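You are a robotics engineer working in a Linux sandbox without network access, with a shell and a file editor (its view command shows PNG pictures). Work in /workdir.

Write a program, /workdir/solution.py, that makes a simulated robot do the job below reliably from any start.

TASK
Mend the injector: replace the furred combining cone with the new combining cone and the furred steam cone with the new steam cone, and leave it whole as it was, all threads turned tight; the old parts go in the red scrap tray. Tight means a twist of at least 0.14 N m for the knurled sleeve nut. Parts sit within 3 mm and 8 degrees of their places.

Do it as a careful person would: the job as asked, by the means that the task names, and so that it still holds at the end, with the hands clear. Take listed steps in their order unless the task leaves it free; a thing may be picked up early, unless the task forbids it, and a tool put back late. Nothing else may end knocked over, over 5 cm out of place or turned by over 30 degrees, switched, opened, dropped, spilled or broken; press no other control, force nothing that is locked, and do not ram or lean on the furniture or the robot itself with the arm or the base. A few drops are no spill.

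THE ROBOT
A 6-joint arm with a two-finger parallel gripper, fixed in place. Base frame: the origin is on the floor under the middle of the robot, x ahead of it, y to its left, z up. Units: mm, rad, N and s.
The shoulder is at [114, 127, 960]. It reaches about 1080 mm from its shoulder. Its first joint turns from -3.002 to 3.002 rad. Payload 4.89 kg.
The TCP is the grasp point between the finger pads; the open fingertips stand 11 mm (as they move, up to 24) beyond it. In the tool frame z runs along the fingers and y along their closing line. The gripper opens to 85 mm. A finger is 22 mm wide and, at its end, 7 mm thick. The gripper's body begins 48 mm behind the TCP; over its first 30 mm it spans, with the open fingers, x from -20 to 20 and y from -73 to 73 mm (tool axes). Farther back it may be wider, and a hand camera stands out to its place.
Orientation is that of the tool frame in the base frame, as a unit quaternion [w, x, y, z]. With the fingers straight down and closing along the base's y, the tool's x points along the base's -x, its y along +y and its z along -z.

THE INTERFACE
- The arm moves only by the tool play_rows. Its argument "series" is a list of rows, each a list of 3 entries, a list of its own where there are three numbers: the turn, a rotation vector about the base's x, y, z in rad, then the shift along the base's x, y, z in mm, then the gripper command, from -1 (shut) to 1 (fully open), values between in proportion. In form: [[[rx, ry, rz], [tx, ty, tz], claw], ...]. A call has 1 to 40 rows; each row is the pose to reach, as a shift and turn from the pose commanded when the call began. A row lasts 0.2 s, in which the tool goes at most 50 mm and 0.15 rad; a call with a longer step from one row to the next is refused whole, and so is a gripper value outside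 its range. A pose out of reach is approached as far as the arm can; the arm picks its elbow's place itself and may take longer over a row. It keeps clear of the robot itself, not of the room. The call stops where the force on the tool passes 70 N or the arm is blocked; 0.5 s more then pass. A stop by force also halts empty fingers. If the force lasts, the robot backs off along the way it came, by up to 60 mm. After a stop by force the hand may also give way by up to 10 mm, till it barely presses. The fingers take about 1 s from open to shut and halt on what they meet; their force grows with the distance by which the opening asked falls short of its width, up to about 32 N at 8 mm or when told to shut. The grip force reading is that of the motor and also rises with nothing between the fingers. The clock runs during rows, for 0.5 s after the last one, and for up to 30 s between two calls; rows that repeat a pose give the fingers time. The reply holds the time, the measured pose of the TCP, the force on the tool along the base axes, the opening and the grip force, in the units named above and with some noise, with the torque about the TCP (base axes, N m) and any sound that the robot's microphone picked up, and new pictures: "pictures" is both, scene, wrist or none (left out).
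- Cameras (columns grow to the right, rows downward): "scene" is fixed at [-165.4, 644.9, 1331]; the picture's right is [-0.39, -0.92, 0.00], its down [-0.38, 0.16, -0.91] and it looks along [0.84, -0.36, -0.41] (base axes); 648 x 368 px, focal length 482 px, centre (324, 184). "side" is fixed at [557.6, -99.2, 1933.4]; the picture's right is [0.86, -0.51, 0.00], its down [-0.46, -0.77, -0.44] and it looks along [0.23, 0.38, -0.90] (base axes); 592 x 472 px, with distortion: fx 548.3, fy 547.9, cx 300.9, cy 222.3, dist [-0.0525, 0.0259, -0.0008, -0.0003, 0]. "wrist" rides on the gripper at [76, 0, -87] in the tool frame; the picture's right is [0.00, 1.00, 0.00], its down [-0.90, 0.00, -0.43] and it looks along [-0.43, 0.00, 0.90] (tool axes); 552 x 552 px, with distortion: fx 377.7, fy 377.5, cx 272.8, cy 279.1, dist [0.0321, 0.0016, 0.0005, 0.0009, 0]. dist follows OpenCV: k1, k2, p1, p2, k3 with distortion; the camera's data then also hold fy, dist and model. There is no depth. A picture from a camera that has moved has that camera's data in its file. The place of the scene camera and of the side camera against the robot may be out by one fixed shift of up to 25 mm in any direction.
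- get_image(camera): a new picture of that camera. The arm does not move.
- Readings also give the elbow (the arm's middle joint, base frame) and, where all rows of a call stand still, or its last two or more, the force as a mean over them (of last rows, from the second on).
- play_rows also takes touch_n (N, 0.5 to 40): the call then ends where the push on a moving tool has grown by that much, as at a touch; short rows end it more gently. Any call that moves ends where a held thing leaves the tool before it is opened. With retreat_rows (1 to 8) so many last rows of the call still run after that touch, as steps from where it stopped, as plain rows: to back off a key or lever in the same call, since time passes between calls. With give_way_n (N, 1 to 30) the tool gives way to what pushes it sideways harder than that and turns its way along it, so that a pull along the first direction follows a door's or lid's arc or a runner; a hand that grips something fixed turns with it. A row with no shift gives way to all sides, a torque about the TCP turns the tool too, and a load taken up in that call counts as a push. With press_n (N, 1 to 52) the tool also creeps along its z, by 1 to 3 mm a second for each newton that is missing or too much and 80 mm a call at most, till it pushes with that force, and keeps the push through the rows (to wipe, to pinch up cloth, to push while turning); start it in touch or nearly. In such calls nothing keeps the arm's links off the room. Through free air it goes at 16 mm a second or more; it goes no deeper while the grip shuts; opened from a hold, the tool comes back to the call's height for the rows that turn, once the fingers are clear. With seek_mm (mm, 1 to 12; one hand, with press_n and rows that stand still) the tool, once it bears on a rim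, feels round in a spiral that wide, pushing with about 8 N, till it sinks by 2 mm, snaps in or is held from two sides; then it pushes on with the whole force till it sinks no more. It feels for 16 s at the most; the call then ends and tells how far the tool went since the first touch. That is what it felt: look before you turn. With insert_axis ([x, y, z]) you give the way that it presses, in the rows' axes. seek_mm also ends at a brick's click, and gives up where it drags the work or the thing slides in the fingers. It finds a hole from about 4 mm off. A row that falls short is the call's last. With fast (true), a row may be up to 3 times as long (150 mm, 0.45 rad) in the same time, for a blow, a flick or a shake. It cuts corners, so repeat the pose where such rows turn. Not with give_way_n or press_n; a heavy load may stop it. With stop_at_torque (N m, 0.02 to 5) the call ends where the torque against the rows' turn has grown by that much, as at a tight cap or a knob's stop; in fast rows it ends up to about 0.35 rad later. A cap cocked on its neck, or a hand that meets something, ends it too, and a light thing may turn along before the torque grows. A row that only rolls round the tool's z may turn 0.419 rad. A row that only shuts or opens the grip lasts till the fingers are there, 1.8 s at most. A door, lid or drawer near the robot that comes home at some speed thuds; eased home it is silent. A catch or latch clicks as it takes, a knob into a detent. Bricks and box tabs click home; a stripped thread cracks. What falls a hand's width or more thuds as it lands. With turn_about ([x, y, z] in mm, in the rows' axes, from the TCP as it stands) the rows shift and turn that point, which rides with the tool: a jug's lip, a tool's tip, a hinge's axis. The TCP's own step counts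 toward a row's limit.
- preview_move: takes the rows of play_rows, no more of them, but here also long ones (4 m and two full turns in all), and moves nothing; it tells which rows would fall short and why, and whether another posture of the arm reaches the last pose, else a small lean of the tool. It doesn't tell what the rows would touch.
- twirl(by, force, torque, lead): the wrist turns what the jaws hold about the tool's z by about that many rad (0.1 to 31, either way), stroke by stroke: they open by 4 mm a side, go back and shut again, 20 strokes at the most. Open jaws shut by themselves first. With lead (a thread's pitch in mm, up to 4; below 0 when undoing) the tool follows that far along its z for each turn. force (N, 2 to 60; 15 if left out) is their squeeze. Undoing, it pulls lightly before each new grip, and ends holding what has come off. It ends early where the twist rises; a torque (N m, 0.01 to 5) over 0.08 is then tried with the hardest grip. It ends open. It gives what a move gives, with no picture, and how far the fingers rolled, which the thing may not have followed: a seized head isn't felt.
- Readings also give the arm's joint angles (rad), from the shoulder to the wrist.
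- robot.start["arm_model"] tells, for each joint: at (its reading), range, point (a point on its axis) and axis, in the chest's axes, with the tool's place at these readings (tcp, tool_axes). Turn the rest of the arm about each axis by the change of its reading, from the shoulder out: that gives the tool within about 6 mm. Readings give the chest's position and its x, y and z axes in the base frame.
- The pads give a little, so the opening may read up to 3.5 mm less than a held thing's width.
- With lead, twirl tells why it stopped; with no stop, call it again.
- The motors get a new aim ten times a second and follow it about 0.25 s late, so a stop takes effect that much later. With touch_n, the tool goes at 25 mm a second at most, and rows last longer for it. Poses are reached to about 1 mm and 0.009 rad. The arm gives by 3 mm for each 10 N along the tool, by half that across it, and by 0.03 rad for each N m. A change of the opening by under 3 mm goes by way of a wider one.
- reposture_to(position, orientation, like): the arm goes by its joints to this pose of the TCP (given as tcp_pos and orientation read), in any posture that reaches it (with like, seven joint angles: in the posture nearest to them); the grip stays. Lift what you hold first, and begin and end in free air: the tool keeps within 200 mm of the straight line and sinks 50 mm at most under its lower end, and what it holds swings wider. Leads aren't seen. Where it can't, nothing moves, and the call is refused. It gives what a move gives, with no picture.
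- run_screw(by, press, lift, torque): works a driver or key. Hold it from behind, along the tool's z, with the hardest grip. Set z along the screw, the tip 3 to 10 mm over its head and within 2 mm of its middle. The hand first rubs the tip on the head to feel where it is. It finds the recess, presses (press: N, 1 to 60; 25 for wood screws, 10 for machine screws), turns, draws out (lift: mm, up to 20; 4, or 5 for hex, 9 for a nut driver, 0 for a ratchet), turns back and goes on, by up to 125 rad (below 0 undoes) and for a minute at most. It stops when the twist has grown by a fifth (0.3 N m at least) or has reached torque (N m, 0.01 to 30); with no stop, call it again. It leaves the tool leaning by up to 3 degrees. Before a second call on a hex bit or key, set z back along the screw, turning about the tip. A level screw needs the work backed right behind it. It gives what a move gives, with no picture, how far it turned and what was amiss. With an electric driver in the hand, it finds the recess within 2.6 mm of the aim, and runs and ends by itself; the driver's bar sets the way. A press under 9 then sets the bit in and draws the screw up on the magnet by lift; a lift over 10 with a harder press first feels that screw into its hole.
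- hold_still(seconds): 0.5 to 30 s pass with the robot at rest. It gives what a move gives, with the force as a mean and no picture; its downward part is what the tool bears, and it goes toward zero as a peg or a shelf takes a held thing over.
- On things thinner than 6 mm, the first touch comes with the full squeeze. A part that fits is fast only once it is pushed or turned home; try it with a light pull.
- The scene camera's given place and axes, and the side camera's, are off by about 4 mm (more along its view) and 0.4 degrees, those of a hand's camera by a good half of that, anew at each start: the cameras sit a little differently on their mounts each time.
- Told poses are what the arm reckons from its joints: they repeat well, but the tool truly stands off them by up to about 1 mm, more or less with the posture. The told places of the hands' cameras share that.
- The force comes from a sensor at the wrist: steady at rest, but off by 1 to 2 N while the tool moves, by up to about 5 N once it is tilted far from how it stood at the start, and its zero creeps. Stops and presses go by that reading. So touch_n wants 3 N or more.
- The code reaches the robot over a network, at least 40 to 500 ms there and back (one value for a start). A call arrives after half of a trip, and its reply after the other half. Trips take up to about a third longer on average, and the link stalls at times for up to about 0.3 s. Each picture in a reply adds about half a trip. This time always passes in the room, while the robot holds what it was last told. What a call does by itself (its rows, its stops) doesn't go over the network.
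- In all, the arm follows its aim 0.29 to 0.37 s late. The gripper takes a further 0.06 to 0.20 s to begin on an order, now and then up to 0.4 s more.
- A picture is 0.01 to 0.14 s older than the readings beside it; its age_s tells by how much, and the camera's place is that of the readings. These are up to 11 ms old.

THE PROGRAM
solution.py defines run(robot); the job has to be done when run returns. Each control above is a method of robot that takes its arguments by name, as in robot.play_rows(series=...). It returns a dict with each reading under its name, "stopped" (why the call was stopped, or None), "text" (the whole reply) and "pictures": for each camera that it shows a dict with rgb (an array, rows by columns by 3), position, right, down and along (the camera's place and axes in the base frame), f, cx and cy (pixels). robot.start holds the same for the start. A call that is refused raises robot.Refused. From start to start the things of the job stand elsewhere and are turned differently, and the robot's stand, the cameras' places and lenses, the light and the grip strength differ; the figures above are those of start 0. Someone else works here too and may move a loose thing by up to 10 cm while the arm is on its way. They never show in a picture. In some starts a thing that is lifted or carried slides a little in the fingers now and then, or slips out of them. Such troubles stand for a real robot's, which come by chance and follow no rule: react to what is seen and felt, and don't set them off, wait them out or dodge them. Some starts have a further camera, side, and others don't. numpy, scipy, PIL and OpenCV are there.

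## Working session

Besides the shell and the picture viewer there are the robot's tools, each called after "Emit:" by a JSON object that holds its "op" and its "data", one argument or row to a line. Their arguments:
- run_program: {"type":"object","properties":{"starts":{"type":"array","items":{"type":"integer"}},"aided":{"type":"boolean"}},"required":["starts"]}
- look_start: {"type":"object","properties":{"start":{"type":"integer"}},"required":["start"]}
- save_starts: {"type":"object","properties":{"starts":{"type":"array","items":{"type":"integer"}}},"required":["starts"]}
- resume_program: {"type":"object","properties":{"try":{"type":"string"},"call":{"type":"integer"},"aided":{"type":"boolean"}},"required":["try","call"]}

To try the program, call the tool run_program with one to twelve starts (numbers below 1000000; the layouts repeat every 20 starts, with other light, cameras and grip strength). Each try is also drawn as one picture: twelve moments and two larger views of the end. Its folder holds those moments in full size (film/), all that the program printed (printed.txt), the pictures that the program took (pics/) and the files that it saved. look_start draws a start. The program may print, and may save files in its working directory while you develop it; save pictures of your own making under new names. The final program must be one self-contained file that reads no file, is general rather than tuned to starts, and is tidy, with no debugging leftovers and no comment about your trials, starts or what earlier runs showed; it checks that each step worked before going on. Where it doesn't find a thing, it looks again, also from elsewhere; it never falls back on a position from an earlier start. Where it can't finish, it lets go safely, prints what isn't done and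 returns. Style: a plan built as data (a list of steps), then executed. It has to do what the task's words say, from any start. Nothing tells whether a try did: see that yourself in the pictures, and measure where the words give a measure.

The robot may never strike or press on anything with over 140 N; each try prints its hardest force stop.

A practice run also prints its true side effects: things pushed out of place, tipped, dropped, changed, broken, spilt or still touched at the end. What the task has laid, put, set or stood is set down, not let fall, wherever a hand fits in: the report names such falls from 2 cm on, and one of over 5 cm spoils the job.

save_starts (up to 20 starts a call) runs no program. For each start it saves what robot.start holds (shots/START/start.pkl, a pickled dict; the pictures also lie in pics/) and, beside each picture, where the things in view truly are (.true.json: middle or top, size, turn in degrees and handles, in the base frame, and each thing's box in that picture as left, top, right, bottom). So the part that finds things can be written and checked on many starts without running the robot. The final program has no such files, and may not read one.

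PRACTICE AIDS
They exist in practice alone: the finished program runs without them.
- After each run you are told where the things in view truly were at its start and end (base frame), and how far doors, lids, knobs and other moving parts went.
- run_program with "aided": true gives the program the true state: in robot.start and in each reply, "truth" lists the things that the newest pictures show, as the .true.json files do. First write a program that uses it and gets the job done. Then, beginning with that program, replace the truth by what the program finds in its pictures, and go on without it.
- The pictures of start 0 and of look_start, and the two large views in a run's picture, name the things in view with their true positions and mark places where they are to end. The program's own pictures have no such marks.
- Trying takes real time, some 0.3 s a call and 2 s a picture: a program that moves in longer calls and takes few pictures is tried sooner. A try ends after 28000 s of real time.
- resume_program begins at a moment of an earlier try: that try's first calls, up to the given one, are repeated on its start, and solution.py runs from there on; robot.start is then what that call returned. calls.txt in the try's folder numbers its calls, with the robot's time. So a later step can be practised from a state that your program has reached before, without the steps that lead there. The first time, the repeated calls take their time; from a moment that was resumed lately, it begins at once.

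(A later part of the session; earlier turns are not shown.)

Emit:
{"op": "run_program", "data": {
  "starts": [32,34,35,36,37,38,39,40],
  "aided": true
}}

```text
start 32: the program ran to its end; ended at 595 s after 266 calls; force stops 0; side effects: none; picture: runs/020_start32/film.png
truly, at the start (base frame, mm): injector body middle [549.0, 624.0, 899.0], turned -85.0 degrees; new combining cone middle [570.0, 453.0, 874.0], turned -138.0 degrees; new steam cone middle [521.0, 510.0, 871.0], turned -136.0 degrees; knurled sleeve nut middle [549.0, 624.0, 951.0], turned -85.0 degrees; red scrap tray top [439.0, 754.0, 864.0], turned 150.0 degrees
truly, at the end (base frame, mm): injector body middle [550.0, 623.0, 899.0], turned -69.0 degrees; new combining cone middle [570.0, 453.0, 874.0], turned -138.0 degrees; new steam cone middle [521.0, 510.0, 871.0], turned -136.0 degrees; knurled sleeve nut middle [407.0, 736.0, 878.0], turned -112.0 degrees; furred combining cone middle [549.0, 623.0, 938.0], turned -69.0 degrees; furred steam cone middle [550.0, 623.0, 956.0], turned -69.0 degrees; red scrap tray top [439.0, 754.0, 864.0], turned 150.0 degrees; cone board middle [686.0, 500.0, 873.0], turned -29.0 degrees; red scrap tray middle [439.0, 754.0, 874.0], turned -30.0 degrees
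truly, parts that move: whistle valve lever turns from 0 (shut) to 12 (open) degrees: -0 at the start, -0 to -0 on the way, -0 at the end; cross slide handwheel turns from 0 (shut) to 360 (open) degrees: 0 at the start, 0 to 0 on the way, 0 at the end; large carriage handwheel turns from 0 (shut) to 360 (open) degrees: -0 at the start, -0 to -0 on the way, -0 at the end; feed lever turns from 0 (shut) to 50 (open) degrees: 0 at the start, 0 to 0 on the way, 0 at the end; tool post lever turns from 0 (shut) to 90 (open) degrees: 0 at the start, 0 to 0 on the way, 0 at the end; top slide slides from -8 (shut) to 30 (open) mm: -0 at the start, -0 to -0 on the way, -0 at the end; small top slide handwheel turns from 0 (shut) to 360 (open) degrees: -0 at the start, -0 to -0 on the way, -0 at the end; cross slide slides from -20 (shut) to 12 (open) mm: 0 at the start, 0 to 0 on the way, 0 at the end
[87] unscrew the sleeve nut and stand it aside: the sleeve nut slipped out of the fingers
[115] INJECTED DROP sleeve nut scrap tray [456. 716. 986.]
[117] unscrew the sleeve nut and stand it aside: the sleeve nut slipped out of the fingers
[142] unscrew the sleeve nut and stand it aside: the fingers met something on the way to the sleeve nut
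[167] unscrew the sleeve nut and stand it aside: the fingers met something on the way to the sleeve nut
[191] unscrew the sleeve nut and stand it aside: the fingers met something on the way to the sleeve nut
[216] unscrew the sleeve nut and stand it aside: the fingers met something on the way to the sleeve nut
[240] unscrew the sleeve nut and stand it aside: the fingers met something on the way to the sleeve nut
[264] unscrew the sleeve nut and stand it aside: the fingers met something on the way to the sleeve nut
[266] Not done: unscrew the sleeve nut and stand it aside; put the furred steam cone in the scrap tray; put the furred combining cone in the scrap tray; fit the new combining cone; fit the new steam cone; screw the sleeve nut on tight; probe; take the hand clear

start 34: the program ran to its end; ended at 1045 s after 407 calls; force stops 0; side effects: none; picture: runs/020_start34/film.png
truly, at the start (base frame, mm): injector body middle [566.0, 558.0, 899.0], turned -50.0 degrees; new combining cone middle [754.0, 380.0, 867.0], turned -115.0 degrees; new steam cone middle [632.0, 509.0, 871.0], turned 64.0 degrees; knurled sleeve nut middle [566.0, 558.0, 951.0], turned -50.0 degrees; red scrap tray top [457.0, 667.0, 864.0], turned 131.0 degrees; red scrap tray middle [457.0, 667.0, 874.0], turned -49.0 degrees
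truly, at the end (base frame, mm): injector body middle [565.0, 558.0, 899.0], turned -50.0 degrees; new combining cone middle [566.0, 558.0, 938.0], turned -147.0 degrees; knurled sleeve nut middle [565.0, 558.0, 951.0], turned -86.0 degrees; furred combining cone middle [438.0, 688.0, 878.0], turned 10.0 degrees; red scrap tray top [457.0, 667.0, 864.0], turned 131.0 degrees; cone board middle [674.0, 425.0, 873.0], turned -34.0 degrees; red scrap tray middle [457.0, 667.0, 874.0], turned -49.0 degrees
truly, parts that move: whistle valve lever turns from 0 (shut) to 12 (open) degrees: -0 at the start, -0 to -0 on the way, -0 at the end; cross slide handwheel turns from 0 (shut) to 360 (open) degrees: 0 at the start, 0 to 0 on the way, 0 at the end; large carriage handwheel turns from 0 (shut) to 360 (open) degrees: -0 at the start, -0 to -0 on the way, -0 at the end; feed lever turns from 0 (shut) to 50 (open) degrees: 0 at the start, 0 to 0 on the way, 0 at the end; tool post lever turns from 0 (shut) to 90 (open) degrees: 0 at the start, 0 to 0 on the way, 0 at the end; top slide slides from -8 (shut) to 30 (open) mm: -0 at the start, -0 to -0 on the way, -0 at the end; small top slide handwheel turns from 0 (shut) to 360 (open) degrees: -0 at the start, -0 to -0 on the way, -0 at the end; cross slide slides from -20 (shut) to 12 (open) mm: 0 at the start, 0 to 0 on the way, 0 at the end
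[94] INJECTED DROP sleeve nut injector base [501. 560. 994.]
[96] unscrew the sleeve nut and stand it aside: the sleeve nut slipped out of the fingers
[179] INJECTED DROP new combining cone scrap tray [ 409.  742. 1001.]
[181] fit the new combining cone: the new combining cone slipped out of the fingers
[229] fit the new combining cone: the fingers did not close on the new combining cone
[403] PROBE held 0.22
[407] The injector is mended.

start 35: the program ran to its end; ended at 915 s after 418 calls; force stops 0; side effects: none; picture: runs/020_start35/film.png
truly, at the start (base frame, mm): injector body middle [719.0, 514.0, 899.0], turned -32.0 degrees; new combining cone middle [768.0, 251.0, 884.0], turned -95.0 degrees; new steam cone middle [765.0, 396.0, 871.0], turned 60.0 degrees; knurled sleeve nut middle [719.0, 514.0, 951.0], turned -32.0 degrees; red scrap tray top [518.0, 523.0, 864.0], turned 124.0 degrees; cone board middle [727.0, 297.0, 873.0], turned -37.0 degrees
truly, at the end (base frame, mm): injector body middle [719.0, 514.0, 899.0], turned -32.0 degrees; new combining cone middle [719.0, 514.0, 938.0], turned 50.0 degrees; new steam cone middle [719.0, 514.0, 956.0], turned 30.0 degrees; knurled sleeve nut middle [719.0, 514.0, 951.0], turned -143.0 degrees; furred combining cone middle [507.0, 549.0, 878.0], turned 45.0 degrees; furred steam cone middle [533.0, 500.0, 870.0], turned -155.0 degrees; red scrap tray top [518.0, 523.0, 864.0], turned 124.0 degrees; red scrap tray middle [518.0, 523.0, 874.0], turned -56.0 degrees; cone board middle [733.0, 300.0, 873.0], turned -38.0 degrees; cross slide handwheel middle [835.0, 625.0, 998.0], turned to 0.0 degrees (shut 0.0, open 360.0)
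truly, parts that move: whistle valve lever turns from 0 (shut) to 12 (open) degrees: -0 at the start, -0 to -0 on the way, -0 at the end; direction switch turns from -45 (shut) to 45 (open) degrees: 45 at the start, 45 to 45 on the way, 45 at the end; speed dial turns from -120 (shut) to 120 (open) degrees: 40 at the start, 40 to 40 on the way, 40 at the end; red stop button slides from 0 (shut) to 5 (open) mm: -0 at the start, -0 to -0 on the way, -0 at the end; cross slide handwheel turns from 0 (shut) to 360 (open) degrees: 0 at the start, 0 to 0 on the way, 0 at the end; green start button slides from 0 (shut) to 5 (open) mm: -0 at the start, -0 to -0 on the way, -0 at the end; tool post lever turns from 0 (shut) to 90 (open) degrees: 0 at the start, 0 to 0 on the way, 0 at the end; top slide slides from -8 (shut) to 30 (open) mm: -0 at the start, -0 to -0 on the way, -0 at the end
[103] INJECTED DROP furred steam cone cone board [704. 378. 960.]
[105] put the furred steam cone in the scrap tray: the furred steam cone slipped out of the fingers
[129] put the furred steam cone in the scrap tray: the fingers met something on the way to the furred steam cone
[156] put the furred steam cone in the scrap tray: the fingers did not close on the furred steam cone
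[183] put the furred steam cone in the scrap tray: the fingers did not close on the furred steam cone
[254] INJECTED DROP new combining cone scrap tray [602. 497. 977.]
[256] fit the new combining cone: the new combining cone slipped out of the fingers
[414] PROBE held 0.22
[418] The injector is mended.

start 36: the program ran to its end; ended at 586 s after 225 calls; force stops 0; side effects: ij nut on the floor; picture: runs/020_start36/film.png
truly, at the start (base frame, mm): injector body middle [543.0, 492.0, 899.0], turned -23.0 degrees; new combining cone middle [608.0, 388.0, 874.0], turned 158.0 degrees; new steam cone middle [754.0, 357.0, 881.0], turned -132.0 degrees; knurled sleeve nut middle [543.0, 492.0, 951.0], turned -23.0 degrees; red scrap tray top [414.0, 655.0, 864.0], turned 137.0 degrees; cone board middle [682.0, 380.0, 873.0], turned -52.0 degrees
truly, at the end (base frame, mm): injector body middle [543.0, 492.0, 899.0], turned -23.0 degrees; new combining cone middle [608.0, 388.0, 874.0], turned 158.0 degrees; new steam cone middle [754.0, 357.0, 881.0], turned -132.0 degrees; knurled sleeve nut middle [645.0, 524.0, 14.0], turned 73.0 degrees; furred combining cone middle [543.0, 492.0, 938.0], turned -23.0 degrees; furred steam cone middle [543.0, 492.0, 956.0], turned -23.0 degrees; red scrap tray top [414.0, 655.0, 864.0], turned 137.0 degrees; cone board middle [682.0, 380.0, 873.0], turned -52.0 degrees; red scrap tray middle [414.0, 655.0, 874.0], turned -43.0 degrees
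truly, parts that move: whistle valve lever turns from 0 (shut) to 12 (open) degrees: -0 at the start, -0 to -0 on the way, -0 at the end; cross slide handwheel turns from 0 (shut) to 360 (open) degrees: 0 at the start, 0 to 0 on the way, 0 at the end; large carriage handwheel turns from 0 (shut) to 360 (open) degrees: -0 at the start, -0 to -0 on the way, -0 at the end; feed lever turns from 0 (shut) to 50 (open) degrees: 0 at the start, 0 to 0 on the way, 0 at the end; tool post lever turns from 0 (shut) to 90 (open) degrees: 0 at the start, 0 to 0 on the way, 0 at the end; top slide slides from -8 (shut) to 30 (open) mm: -0 at the start, -0 to -0 on the way, -0 at the end; small top slide handwheel turns from 0 (shut) to 360 (open) degrees: -0 at the start, -0 to -0 on the way, -0 at the end; tailstock clamp lever turns from 0 (shut) to 60 (open) degrees: 0 at the start, 0 to 0 on the way, 0 at the end
[90] INJECTED DROP sleeve nut injector base [480. 516. 992.]
[92] unscrew the sleeve nut and stand it aside: the sleeve nut slipped out of the fingers
[113] unscrew the sleeve nut and stand it aside: the sleeve nut was not found
[127] unscrew the sleeve nut and stand it aside: the sleeve nut was not found
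[148] unscrew the sleeve nut and stand it aside: the sleeve nut was not found
[168] unscrew the sleeve nut and stand it aside: the sleeve nut was not found
[182] unscrew the sleeve nut and stand it aside: the sleeve nut was not found
[203] unscrew the sleeve nut and stand it aside: the sleeve nut was not found
[223] unscrew the sleeve nut and stand it aside: the sleeve nut was not found
[225] Not done: unscrew the sleeve nut and stand it aside; put the furred steam cone in the scrap tray; put the furred combining cone in the scrap tray; fit the new combining cone; fit the new steam cone; screw the sleeve nut on tight; probe; take the hand clear

start 37: the program ran to its end; ended at 980 s after 358 calls; force stops 0; side effects: none; picture: runs/020_start37/film.png
truly, at the start (base frame, mm): injector body middle [689.0, 484.0, 899.0], turned -67.0 degrees; new combining cone middle [793.0, 240.0, 874.0], turned 147.0 degrees; new steam cone middle [759.0, 441.0, 866.0], turned 38.0 degrees; knurled sleeve nut middle [689.0, 484.0, 951.0], turned -67.0 degrees; red scrap tray top [561.0, 602.0, 864.0], turned 148.0 degrees; cone board middle [817.0, 363.0, 873.0], turned -46.0 degrees
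truly, at the end (base frame, mm): injector body middle [689.0, 484.0, 899.0], turned -67.0 degrees; new combining cone middle [689.0, 484.0, 938.0], turned 177.0 degrees; new steam cone middle [689.0, 484.0, 956.0], turned -83.0 degrees; knurled sleeve nut middle [689.0, 484.0, 951.0], turned 22.0 degrees; furred combining cone middle [538.0, 616.0, 878.0], turned -98.0 degrees; furred steam cone middle [585.0, 589.0, 870.0], turned -150.0 degrees; red scrap tray top [561.0, 602.0, 864.0], turned 148.0 degrees; red scrap tray middle [561.0, 602.0, 874.0], turned -32.0 degrees; cone board middle [817.0, 363.0, 873.0], turned -46.0 degrees
truly, parts that move: whistle valve lever turns from 0 (shut) to 12 (open) degrees: -0 at the start, -0 to -0 on the way, -0 at the end; direction switch turns from -45 (shut) to 45 (open) degrees: 45 at the start, 45 to 45 on the way, 45 at the end; cross slide handwheel turns from 0 (shut) to 360 (open) degrees: 0 at the start, 0 to 0 on the way, 0 at the end; tool post lever turns from 0 (shut) to 90 (open) degrees: 0 at the start, 0 to 0 on the way, 0 at the end; large carriage handwheel turns from 0 (shut) to 360 (open) degrees: -0 at the start, -0 to -0 on the way, -0 at the end; feed lever turns from 0 (shut) to 50 (open) degrees: 0 at the start, 0 to 0 on the way, 0 at the end; top slide slides from -8 (shut) to 30 (open) mm: -0 at the start, -0 to -0 on the way, -0 at the end; small top slide handwheel turns from 0 (shut) to 360 (open) degrees: -0 at the start, -0 to -0 on the way, -0 at the end
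[106] INJECTED DROP furred steam cone scrap tray [504. 614. 970.]
[108] put the furred steam cone in the scrap tray: the furred steam cone slipped out of the fingers
[157] INJECTED DROP furred combining cone cone board [863. 359. 955.]
[159] put the furred combining cone in the scrap tray: the furred combining cone slipped out of the fingers
[354] PROBE held 0.22
[358] The injector is mended.

start 38: the program ran to its end; ended at 784 s after 337 calls; force stops 0; side effects: none; picture: runs/020_start38/film.png
truly, at the start (base frame, mm): injector body middle [564.0, 669.0, 899.0], turned -83.0 degrees; new combining cone middle [678.0, 426.0, 884.0], turned 135.0 degrees; new steam cone middle [693.0, 524.0, 871.0], turned 68.0 degrees; knurled sleeve nut middle [564.0, 669.0, 951.0], turned -83.0 degrees; red scrap tray top [373.0, 781.0, 864.0], turned 101.0 degrees
truly, at the end (base frame, mm): injector body middle [564.0, 668.0, 899.0], turned -83.0 degrees; new combining cone middle [564.0, 668.0, 938.0], turned -156.0 degrees; new steam cone middle [564.0, 669.0, 956.0], turned 68.0 degrees; knurled sleeve nut middle [564.0, 668.0, 951.0], turned 78.0 degrees; furred combining cone middle [364.0, 752.0, 878.0], turned -97.0 degrees; furred steam cone middle [388.0, 785.0, 870.0], turned 104.0 degrees; red scrap tray top [373.0, 781.0, 864.0], turned 101.0 degrees; cone board middle [634.0, 474.0, 873.0], turned -50.0 degrees; red scrap tray middle [373.0, 781.0, 874.0], turned -79.0 degrees
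truly, parts that move: cross slide handwheel turns from 0 (shut) to 360 (open) degrees: 0 at the start, 0 to 0 on the way, 0 at the end; whistle valve lever turns from 0 (shut) to 12 (open) degrees: -0 at the start, -0 to -0 on the way, -0 at the end; tool post lever turns from 0 (shut) to 90 (open) degrees: 0 at the start, 0 to 0 on the way, 0 at the end; large carriage handwheel turns from 0 (shut) to 360 (open) degrees: -0 at the start, -0 to -0 on the way, -0 at the end; feed lever turns from 0 (shut) to 50 (open) degrees: 0 at the start, 0 to 0 on the way, 0 at the end; top slide slides from -8 (shut) to 30 (open) mm: -0 at the start, -0 to -0 on the way, -0 at the end; small top slide handwheel turns from 0 (shut) to 360 (open) degrees: -0 at the start, -0 to -0 on the way, -0 at the end; cross slide slides from -20 (shut) to 12 (open) mm: 0 at the start, 0 to 0 on the way, 0 at the end
[104] INJECTED DROP furred steam cone cone board [675. 502. 985.]
[106] put the furred steam cone in the scrap tray: the furred steam cone slipped out of the fingers
[178] INJECTED DROP new combining cone cone board [646. 448. 958.]
[180] fit the new combining cone: the new combining cone slipped out of the fingers
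[333] PROBE held 0.195
[337] The injector is mended.

start 39: the program ran to its end; ended at 834 s after 370 calls; force stops 0; side effects: none; picture: runs/020_start39/film.png
truly, at the start (base frame, mm): injector body middle [595.0, 599.0, 899.0], turned -34.0 degrees; new combining cone middle [586.0, 432.0, 874.0], turned -162.0 degrees; new steam cone middle [654.0, 437.0, 881.0], turned 131.0 degrees; knurled sleeve nut middle [595.0, 599.0, 951.0], turned -34.0 degrees; red scrap tray top [433.0, 713.0, 864.0], turned 117.0 degrees; cone board middle [688.0, 435.0, 873.0], turned -48.0 degrees
truly, at the end (base frame, mm): injector body middle [595.0, 599.0, 899.0], turned -34.0 degrees; new combining cone middle [595.0, 599.0, 938.0], turned -146.0 degrees; new steam cone middle [595.0, 599.0, 956.0], turned 86.0 degrees; knurled sleeve nut middle [595.0, 599.0, 951.0], turned 19.0 degrees; furred combining cone middle [428.0, 685.0, 878.0], turned -33.0 degrees; furred steam cone middle [446.0, 718.0, 870.0], turned 120.0 degrees; red scrap tray top [433.0, 713.0, 864.0], turned 117.0 degrees; cone board middle [688.0, 435.0, 873.0], turned -48.0 degrees; red scrap tray middle [433.0, 713.0, 874.0], turned -63.0 degrees
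truly, parts that move: cross slide handwheel turns from 0 (shut) to 360 (open) degrees: 0 at the start, 0 to 0 on the way, 0 at the end; whistle valve lever turns from 0 (shut) to 12 (open) degrees: -0 at the start, -0 to -0 on the way, -0 at the end; tool post lever turns from 0 (shut) to 90 (open) degrees: 0 at the start, 0 to 0 on the way, 0 at the end; large carriage handwheel turns from 0 (shut) to 360 (open) degrees: -0 at the start, -0 to -0 on the way, -0 at the end; feed lever turns from 0 (shut) to 50 (open) degrees: 0 at the start, 0 to 0 on the way, 0 at the end; top slide slides from -8 (shut) to 30 (open) mm: -0 at the start, -0 to -0 on the way, -0 at the end; small top slide handwheel turns from 0 (shut) to 360 (open) degrees: -0 at the start, -0 to -0 on the way, -0 at the end; cross slide slides from -20 (shut) to 12 (open) mm: 0 at the start, 0 to 0 on the way, 0 at the end
[89] INJECTED DROP sleeve nut scrap tray [368. 735. 986.]
[91] unscrew the sleeve nut and stand it aside: the sleeve nut slipped out of the fingers
[137] INJECTED DROP furred steam cone scrap tray [461. 640. 981.]
[139] put the furred steam cone in the scrap tray: the furred steam cone slipped out of the fingers
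[270] screw the sleeve nut on tight: the sleeve nut slipped out of the fingers
[366] PROBE held 0.22
[370] The injector is mended.

start 40: the program ran to its end; ended at 874 s after 418 calls; force stops 0; side effects: none; picture: runs/020_start40/film.png
truly, at the start (base frame, mm): injector body middle [649.0, 509.0, 899.0], turned -5.0 degrees; new combining cone middle [688.0, 314.0, 874.0], turned 82.0 degrees; new steam cone middle [748.0, 408.0, 881.0], turned -176.0 degrees; knurled sleeve nut middle [649.0, 509.0, 951.0], turned -5.0 degrees; red scrap tray top [528.0, 674.0, 864.0], turned 166.0 degrees
truly, at the end (base frame, mm): injector body middle [649.0, 509.0, 899.0], turned -5.0 degrees; new combining cone middle [649.0, 508.0, 938.0], turned -52.0 degrees; new steam cone middle [740.0, 435.0, 866.0], turned -43.0 degrees; knurled sleeve nut middle [759.0, 496.0, 881.0], turned 62.0 degrees; furred combining cone middle [502.0, 681.0, 878.0], turned -7.0 degrees; furred steam cone middle [556.0, 668.0, 875.0], turned -35.0 degrees; red scrap tray top [528.0, 674.0, 864.0], turned 166.0 degrees; cone board middle [778.0, 350.0, 873.0], turned -50.0 degrees; red scrap tray middle [528.0, 674.0, 874.0], turned -14.0 degrees
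truly, parts that move: whistle valve lever turns from 0 (shut) to 12 (open) degrees: -0 at the start, -0 to -0 on the way, -0 at the end; direction switch turns from -45 (shut) to 45 (open) degrees: 45 at the start, 45 to 45 on the way, 45 at the end; cross slide handwheel turns from 0 (shut) to 360 (open) degrees: 0 at the start, 0 to 0 on the way, 0 at the end; tool post lever turns from 0 (shut) to 90 (open) degrees: 0 at the start, 0 to 0 on the way, 0 at the end; large carriage handwheel turns from 0 (shut) to 360 (open) degrees: -0 at the start, -0 to -0 on the way, -0 at the end; feed lever turns from 0 (shut) to 50 (open) degrees: 0 at the start, 0 to 0 on the way, 0 at the end; top slide slides from -8 (shut) to 30 (open) mm: -0 at the start, -0 to -0 on the way, -0 at the end; small top slide handwheel turns from 0 (shut) to 360 (open) degrees: -0 at the start, -0 to -0 on the way, -0 at the end
[142] INJECTED DROP new combining cone injector base [ 715.  495. 1001.]
[144] fit the new combining cone: the new combining cone slipped out of the fingers
[224] INJECTED DROP new steam cone cone board [757. 446. 956.]
[226] fit the new steam cone: the new steam cone slipped out of the fingers
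[253] fit the new steam cone: the fingers met something on the way to the new steam cone
[280] fit the new steam cone: the fingers met something on the way to the new steam cone
[308] fit the new steam cone: the fingers met something on the way to the new steam cone
[335] fit the new steam cone: the fingers met something on the way to the new steam cone
[362] fit the new steam cone: the fingers met something on the way to the new steam cone
[389] fit the new steam cone: the fingers met something on the way to the new steam cone
[416] fit the new steam cone: the fingers met something on the way to the new steam cone
[418] Not done: fit the new steam cone; screw the sleeve nut on tight; probe; take the hand clear
```

```bash
cd /workdir; ./lg 020_start32 52 90 f | cut -c1-170 | grep -v "PIC"
```

```text
52 t102 play1 <[549.2 623.3 963.9] yaw-105 tilt0> roll2.57 w27.6 F[1.7, -0.2, 0.5] T0.03
53 t106 play16 <[548.8 623.7 964.7] yaw-213 tilt0> roll-1.83 w27.2 F[0.0, 3.1, 0.1] T-0.04
54 t107 play3 <[548.8 623.8 964.7] yaw-213 tilt0> roll-1.83 w27.2 F[0.3, 3.2, -5.3] T-0.04
55 t108 play1 <[548.8 623.8 964.7] yaw-213 tilt0> roll-1.83 w27.2 F[0.3, 3.1, 0.5] T-0.05
56 t109 play1 <[549.1 622.7 964.7] yaw-213 tilt0> roll-1.83 w37.6 F[-0.5, 0.2, 0.0] T-0.01
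57 t113 play13 <[549.1 622.7 964.5] yaw-105 tilt0> roll2.57 w37.6 F[-0.9, -0.2, 0.1] T-0.02
58 t114 play1 <[549. 622.7 964.4] yaw-105 tilt0> roll2.57 w28.0 F[-0.6, -0.1, 0.1] T-0.03
59 t118 play16 <[548.4 624. 965.1] yaw-213 tilt0> roll-1.83 w28.0 F[-2.6, 2.2, -0.3] T-0.06
60 t119 play3 <[548.4 624. 965.1] yaw-213 tilt0> roll-1.84 w28.0 F[-2.1, 3.1, -7.4] T-0.06
61 t120 play1 <[548.4 624. 965.1] yaw-213 tilt0> roll-1.84 w28.0 F[-2.8, 2.8, 0.1] T-0.04
62 t122 play1 <[549.5 623. 964.8] yaw-213 tilt0> roll-1.83 w37.2 F[-0.3, -0.1, 0.0] T-0.01
63 t126 play13 <[549.5 622.9 964.8] yaw-105 tilt0> roll2.57 w37.2 F[-0.3, 0.2, 0.0] T-0.01
64 t128 play1 <[549.1 623. 964.8] yaw-105 tilt0> roll2.57 w27.6 F[-2.1, 0.3, 0.4] T-0.02
65 t132 play16 <[548.7 623.9 965.8] yaw-213 tilt0> roll-1.83 w27.6 F[-0.5, 2.4, -0.2] T-0.04
66 t133 play3 <[548.7 623.9 965.9] yaw-213 tilt0> roll-1.83 w27.6 F[-2.3, 2.7, -7.6] T-0.05
67 t134 play1 <[548.7 623.9 965.9] yaw-213 tilt0> roll-1.83 w27.6 F[-2.7, 2.1, -0.2] T-0.04
68 t135 play1 <[550. 623. 965.7] yaw-213 tilt0> roll-1.83 w37.6 F[-0.2, -0.1, -0.2] T-0.01
69 t139 play13 <[550.1 622.7 965.7] yaw-105 tilt0> roll2.57 w37.6 F[0.0, -0.3, 0.0] T-0.02
70 t140 play1 <[548.8 623. 965.8] yaw-105 tilt0> roll2.57 w27.6 F[-1.0, 0.3, -0.4] T0.0
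71 t144 play16 <[548.7 623.8 966.4] yaw-213 tilt0> roll-1.83 w27.6 F[0.4, 2.8, 0.1] T-0.05
72 t146 play3 <[548.7 623.7 966.5] yaw-213 tilt0> roll-1.84 w27.6 F[0.8, 3.2, -5.3] T-0.03
73 t147 play1 <[548.7 623.7 966.5] yaw-213 tilt0> roll-1.84 w27.6 F[0.1, 3.0, 0.0] T-0.02
74 t148 play1 <[549. 622.8 966.7] yaw-213 tilt0> roll-1.83 w37.2 F[-0.1, 0.1, -0.4] T-0.01
75 t151 play13 <[548.7 623.1 966.4] yaw-105 tilt0> roll2.58 w37.2 F[-0.6, 0.1, -0.2] T-0.01
76 t153 play1 <[549. 623. 966.5] yaw-105 tilt0> roll2.58 w28.0 F[1.0, 0.0, 0.7] T-0.02
77 t157 play16 <[548.7 623.9 967.1] yaw-213 tilt0> roll-1.83 w28.0 F[-0.6, 2.9, -0.1] T-0.04
78 t158 play3 <[548.7 623.9 967.1] yaw-213 tilt0> roll-1.83 w28.0 F[0.1, 3.6, -5.8] T-0.03
79 t159 play1 <[548.7 623.9 967.1] yaw-213 tilt0> roll-1.83 w28.0 F[-0.3, 3.3, -0.2] T-0.03
80 t160 play1 <[548.9 622.8 967.4] yaw-213 tilt0> roll-1.83 w37.2 F[-0.7, 0.0, -0.2] T-0.01
81 t164 play13 <[549.3 622.8 967.2] yaw-105 tilt0> roll2.57 w37.2 F[-1.0, 0.3, -0.1] T-0.01
82 t165 play1 <[549.1 622.8 967.3] yaw-105 tilt0> roll2.57 w27.2 F[-1.5, 0.6, 0.8] T-0.01
83 t169 play16 <[548.9 623.3 967.9] yaw-213 tilt0> roll-1.83 w27.2 F[-0.8, 2.9, -0.4] T0.0
84 t170 play3 <[549. 623.5 970.5] yaw-213 tilt0> roll-1.83 w27.2 F[-0.6, 3.0, -3.0] T-0.02
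85 t173 play8 <[549.5 622.9 1023.8] yaw-213 tilt0> roll-1.83 w0.0 F[-0.7, 0.3, -0.8] T-0.03 STOP row 8: the held thing left the tool; the commanded pose is
86 t174 hold0 {'seconds': 0.6} <[549.5 622.9 1023.8] yaw-213 tilt0> roll-1.83 w0.0 F[-0.8, 0.3, -0.5] T-0.03
87 t176 play1 <[549.5 622.9 1023.8] yaw-213 tilt0> roll-1.83 w34.8 F[-0.7, -0.2, -0.4] T-0.03
PRINT unscrew the sleeve nut and stand it aside: the sleeve nut slipped out of the fingers
== regroup ()
88 t178 play8 <[549.3 622.7 1075.7] yaw-213 tilt0> roll-1.83 w34.8 F[-0.3, 0.1, -0.4] T-0.02
== survey ([549.07 623.19 860.09], 860.089)
89 t180 play1 <[549.3 622.8 1075.6] yaw-213 tilt0> roll-1.83 w0.0 F[-0.3, 0.1, 0.0] T-0.01
90 t184 play16 <[605.5 426. 1205.4] yaw35 tilt0> roll-0.14 w0.0 F[-0.6, -0.2, -0.2] T-0.02
```

```bash
cd /workdir && ./lg 020_start32 128 170 qt nut | grep -v "bench\|survey\|regroup\|feel_top" | cut -c1-200; echo ------; ./lg 020_start40 240 282 qt "new steam" | grep -v "survey\|regroup\|feel_top" | cut -c1-200
```

```text
131 t276 play39 T4 <[549.4 623.8 991.1] yaw45 tilt0> roll-0.05 w0.0 T0.01 STOP row 34: touch
 . fit_part v121 sleeve nut -> (([386.24 742.85 877.69], [0.96 -0.29 0. ]), 0.866)
== inspect (sleeve nut, [405.09 735.29 878.09])
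134 t282 play1 PIC <[377.5 786. 953. ] yaw60 tilt0> roll-0.02 w0.0 T-0.01 [nut [407, 736, 878] t90]
136 t288 play1 PIC <[374.6 785.4 953.1] yaw-180 tilt0> roll-2.11 w0.0 T0.0 [nut [407, 736, 878] t90]
139 t296 play1 PIC <[391.9 785.5 957.1] yaw-0 tilt32> roll1.09 w0.0 T0.01 [nut [407, 736, 878] t90]
 . fit_part v134 sleeve nut -> (([386.69 743.83 877.69], [0.92 -0.38 0. ]), 0.901)
 . right_way_round ((v134, v136, v139), ([386.69 743.83 877.69], [0.92 -0.38 0. ])) -> ([386.69 743.83 877.69], [0.92 -0.38 0. ])
== pick (sleeve nut, ([386.69 743.83 877.69], [0.92 -0.38 0. ]), 3.142)
 . grasp (shape42, ([386.69 743.83 877.69], [0.92 -0.38 0. ]), 3.142) -> <[391.3 741.9 895. ] yaw-23 tilt23>
 . room [-3.3] Hold([11.36 0. 14. ],-67.1deg)
 . last_look (sleeve nut, ([386.69 743.83 877.69], [0.92 -0.38 0. ])) -> ([386.69 743.83 877.69], [0.92 -0.38 0. ])
142 t304 play13 T4 <[392. 742.1 913.4] yaw-22 tilt23> roll1.48 w34.8 T0.05 STOP row 12: touch
PRINT unscrew the sleeve nut and stand it aside: the fingers met something on the way to the sleeve nut
156 t335 play39 T4 <[549.4 623.6 991.1] yaw45 tilt0> roll-0.04 w0.0 T0.01 STOP row 34: touch
 . fit_part v146 sleeve nut -> (([386.69 743.3 877.69], [0.94 -0.34 0. ]), 0.830)
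 . fit_part v146 sleeve nut -> (([397.91 912.66 873.69], [-0.15 0.99 0. ]), 0.478)
== inspect (sleeve nut, [405.72 733.24 882.09])
159 t341 play1 PIC <[377.7 783.4 958.1] yaw60 tilt0> roll-0.02 w0.0 T0.0 [nut [407, 736, 878] t90]
161 t347 play1 PIC <[376.1 784. 956.7] yaw-180 tilt0> roll-2.12 w0.0 T0.0 [nut [407, 736, 878] t90]
164 t356 play1 PIC <[392.8 783.3 961.6] yaw0 tilt31> roll1.08 w0.0 T0.02 [nut [407, 736, 878] t90]
 . fit_part v159 sleeve nut -> (([386.81 743.53 877.69], [0.92 -0.38 0. ]), 0.903)
 . right_way_round ((v159, v161, v164), ([386.81 743.53 877.69], [0.92 -0.38 0. ])) -> ([386.81 743.53 877.69], [0.92 -0.38 0. ])
== pick (sleeve nut, ([386.81 743.53 877.69], [0.92 -0.38 0. ]), 3.142)
 . grasp (shape42, ([386.81 743.53 877.69], [0.92 -0.38 0. ]), 3.142) -> <[386.6 743.6 894.6] yaw-23 tilt34>
 . room [-3.3] Hold([9.38 0. 14.12],-55.6deg)
 . last_look (sleeve nut, ([386.81 743.53 877.69], [0.92 -0.38 0. ])) -> ([386.81 743.53 877.69], [0.92 -0.38 0. ])
167 t363 play14 T4 <[386.7 743.3 913.4] yaw-23 tilt34> roll1.55 w34.8 T0.08 STOP row 13: touch
PRINT unscrew the sleeve nut and stand it aside: the fingers met something on the way to the sleeve nut
------
240 t490 play39 T4 <[649.1 509.5 975.4] yaw30 tilt0> roll0.02 w0.0 T-0.01 STOP row 34: touch
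== bring_onto_injector (new steam cone, 0.900, 7)
== sight_injector ()
244 t497 play1 PIC <[648. 508.5 1003.5] yaw38 tilt0> roll-0.13 w45.1 T-0.02 [new steam [740, 435, 866] t92]
 . fit_part v230 new steam cone -> (([733.6 425.83 865.54], [0.67 0.74 0. ]), 0.811)
== inspect (new steam cone, [740.48 432.99 865.54])
246 t501 play1 PIC <[783.2 458.2 958.8] yaw30 tilt17> roll-0.12 w45.1 T-0.04 [new steam [740, 435, 866] t92]
248 t507 play1 PIC <[787.6 451.9 946.6] yaw-60 tilt17> roll1.52 w45.1 T0.0 [new steam [740, 435, 866] t92]
250 t512 play1 PIC <[726.7 383.4 944.8] yaw-0 tilt31> roll0.37 w45.1 T0.0 [new steam [740, 435, 866] t92]
 . fit_part v246 new steam cone -> (([732.9 426.27 865.54], [0.69 0.72 0. ]), 0.898)
== pick (new steam cone, ([732.9 426.27 865.54], [0.69 0.72 0. ]), 0.900)
 . grasp (shape22, ([732.9 426.27 865.54], [0.69 0.72 0. ]), 0.900) -> <[738. 431.6 887.1] yaw46 tilt11>
 . room [-5.43] Hold([11.54 0. 19.62],-78.5deg)
 . last_look (new steam cone, ([732.9 426.27 865.54], [0.69 0.72 0. ])) -> ([732.9 426.27 865.54], [0.69 0.72 0. ])
253 t521 play13 T4 <[737.9 432.5 895.4] yaw47 tilt11> roll-0.43 w19.9 T-0.03 STOP row 13: touch
PRINT fit the new steam cone: the fingers met something on the way to the new steam cone
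 . bench 859.5370185225187 {'scrap tray': ([529.4, 674.5], 166), 'injector base': ([649.9, 508.6], 175), 'cone board': ([780.4, 349.7], 130)} [[740.0, 433.0, 884.0], [505.0, 833.0, 884.0], [758.0, 497
267 t549 play39 T4 <[647.9 509.1 975.5] yaw30 tilt0> roll0.01 w0.0 T0.0 STOP row 33: touch
== bring_onto_injector (new steam cone, 0.900, 7)
== sight_injector ()
271 t555 play1 PIC <[647.9 508.6 1003.4] yaw38 tilt0> roll-0.12 w45.1 T-0.01 [new steam [740, 435, 866] t92]
 . fit_part v257 new steam cone -> (([733.43 425.9 865.54], [0.67 0.74 0. ]), 0.805)
 . fit_part v257 new steam cone -> (([494.99 826.39 865.54], [1. 0.09 0. ]), 0.529)
== inspect (new steam cone, [740.06 433.3 865.54])
273 t560 play1 PIC <[770.8 383. 940.5] yaw0 tilt0> roll0.33 w45.1 T0.01 [new steam [740, 435, 866] t92]
275 t564 play1 PIC <[790.4 403.9 940.8] yaw-90 tilt0> roll1.91 w45.1 T-0.02 [new steam [740, 435, 866] t92]
277 t570 play1 PIC <[725.9 382.8 944.7] yaw0 tilt31> roll0.36 w45.1 T-0.02 [new steam [740, 435, 866] t92]
 . fit_part v273 new steam cone -> (([732.97 426.33 865.54], [0.69 0.72 0. ]), 0.920)
== pick (new steam cone, ([732.97 426.33 865.54], [0.69 0.72 0. ]), 0.900)
 . grasp (shape22, ([732.97 426.33 865.54], [0.69 0.72 0. ]), 0.900) -> <[738.7 432.3 885.4] yaw46 tilt0>
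 . room [-5.03] Hold([8.25 0. 19.82],-90.0deg)
 . last_look (new steam cone, ([732.97 426.33 865.54], [0.69 0.72 0. ])) -> ([732.97 426.33 865.54], [0.69 0.72 0. ])
280 t578 play14 T4 <[738.1 432.4 893.8] yaw46 tilt0> roll-0.41 w20.4 T-0.02 STOP row 14: touch
PRINT fit the new steam cone: the fingers met something on the way to the new steam cone
```

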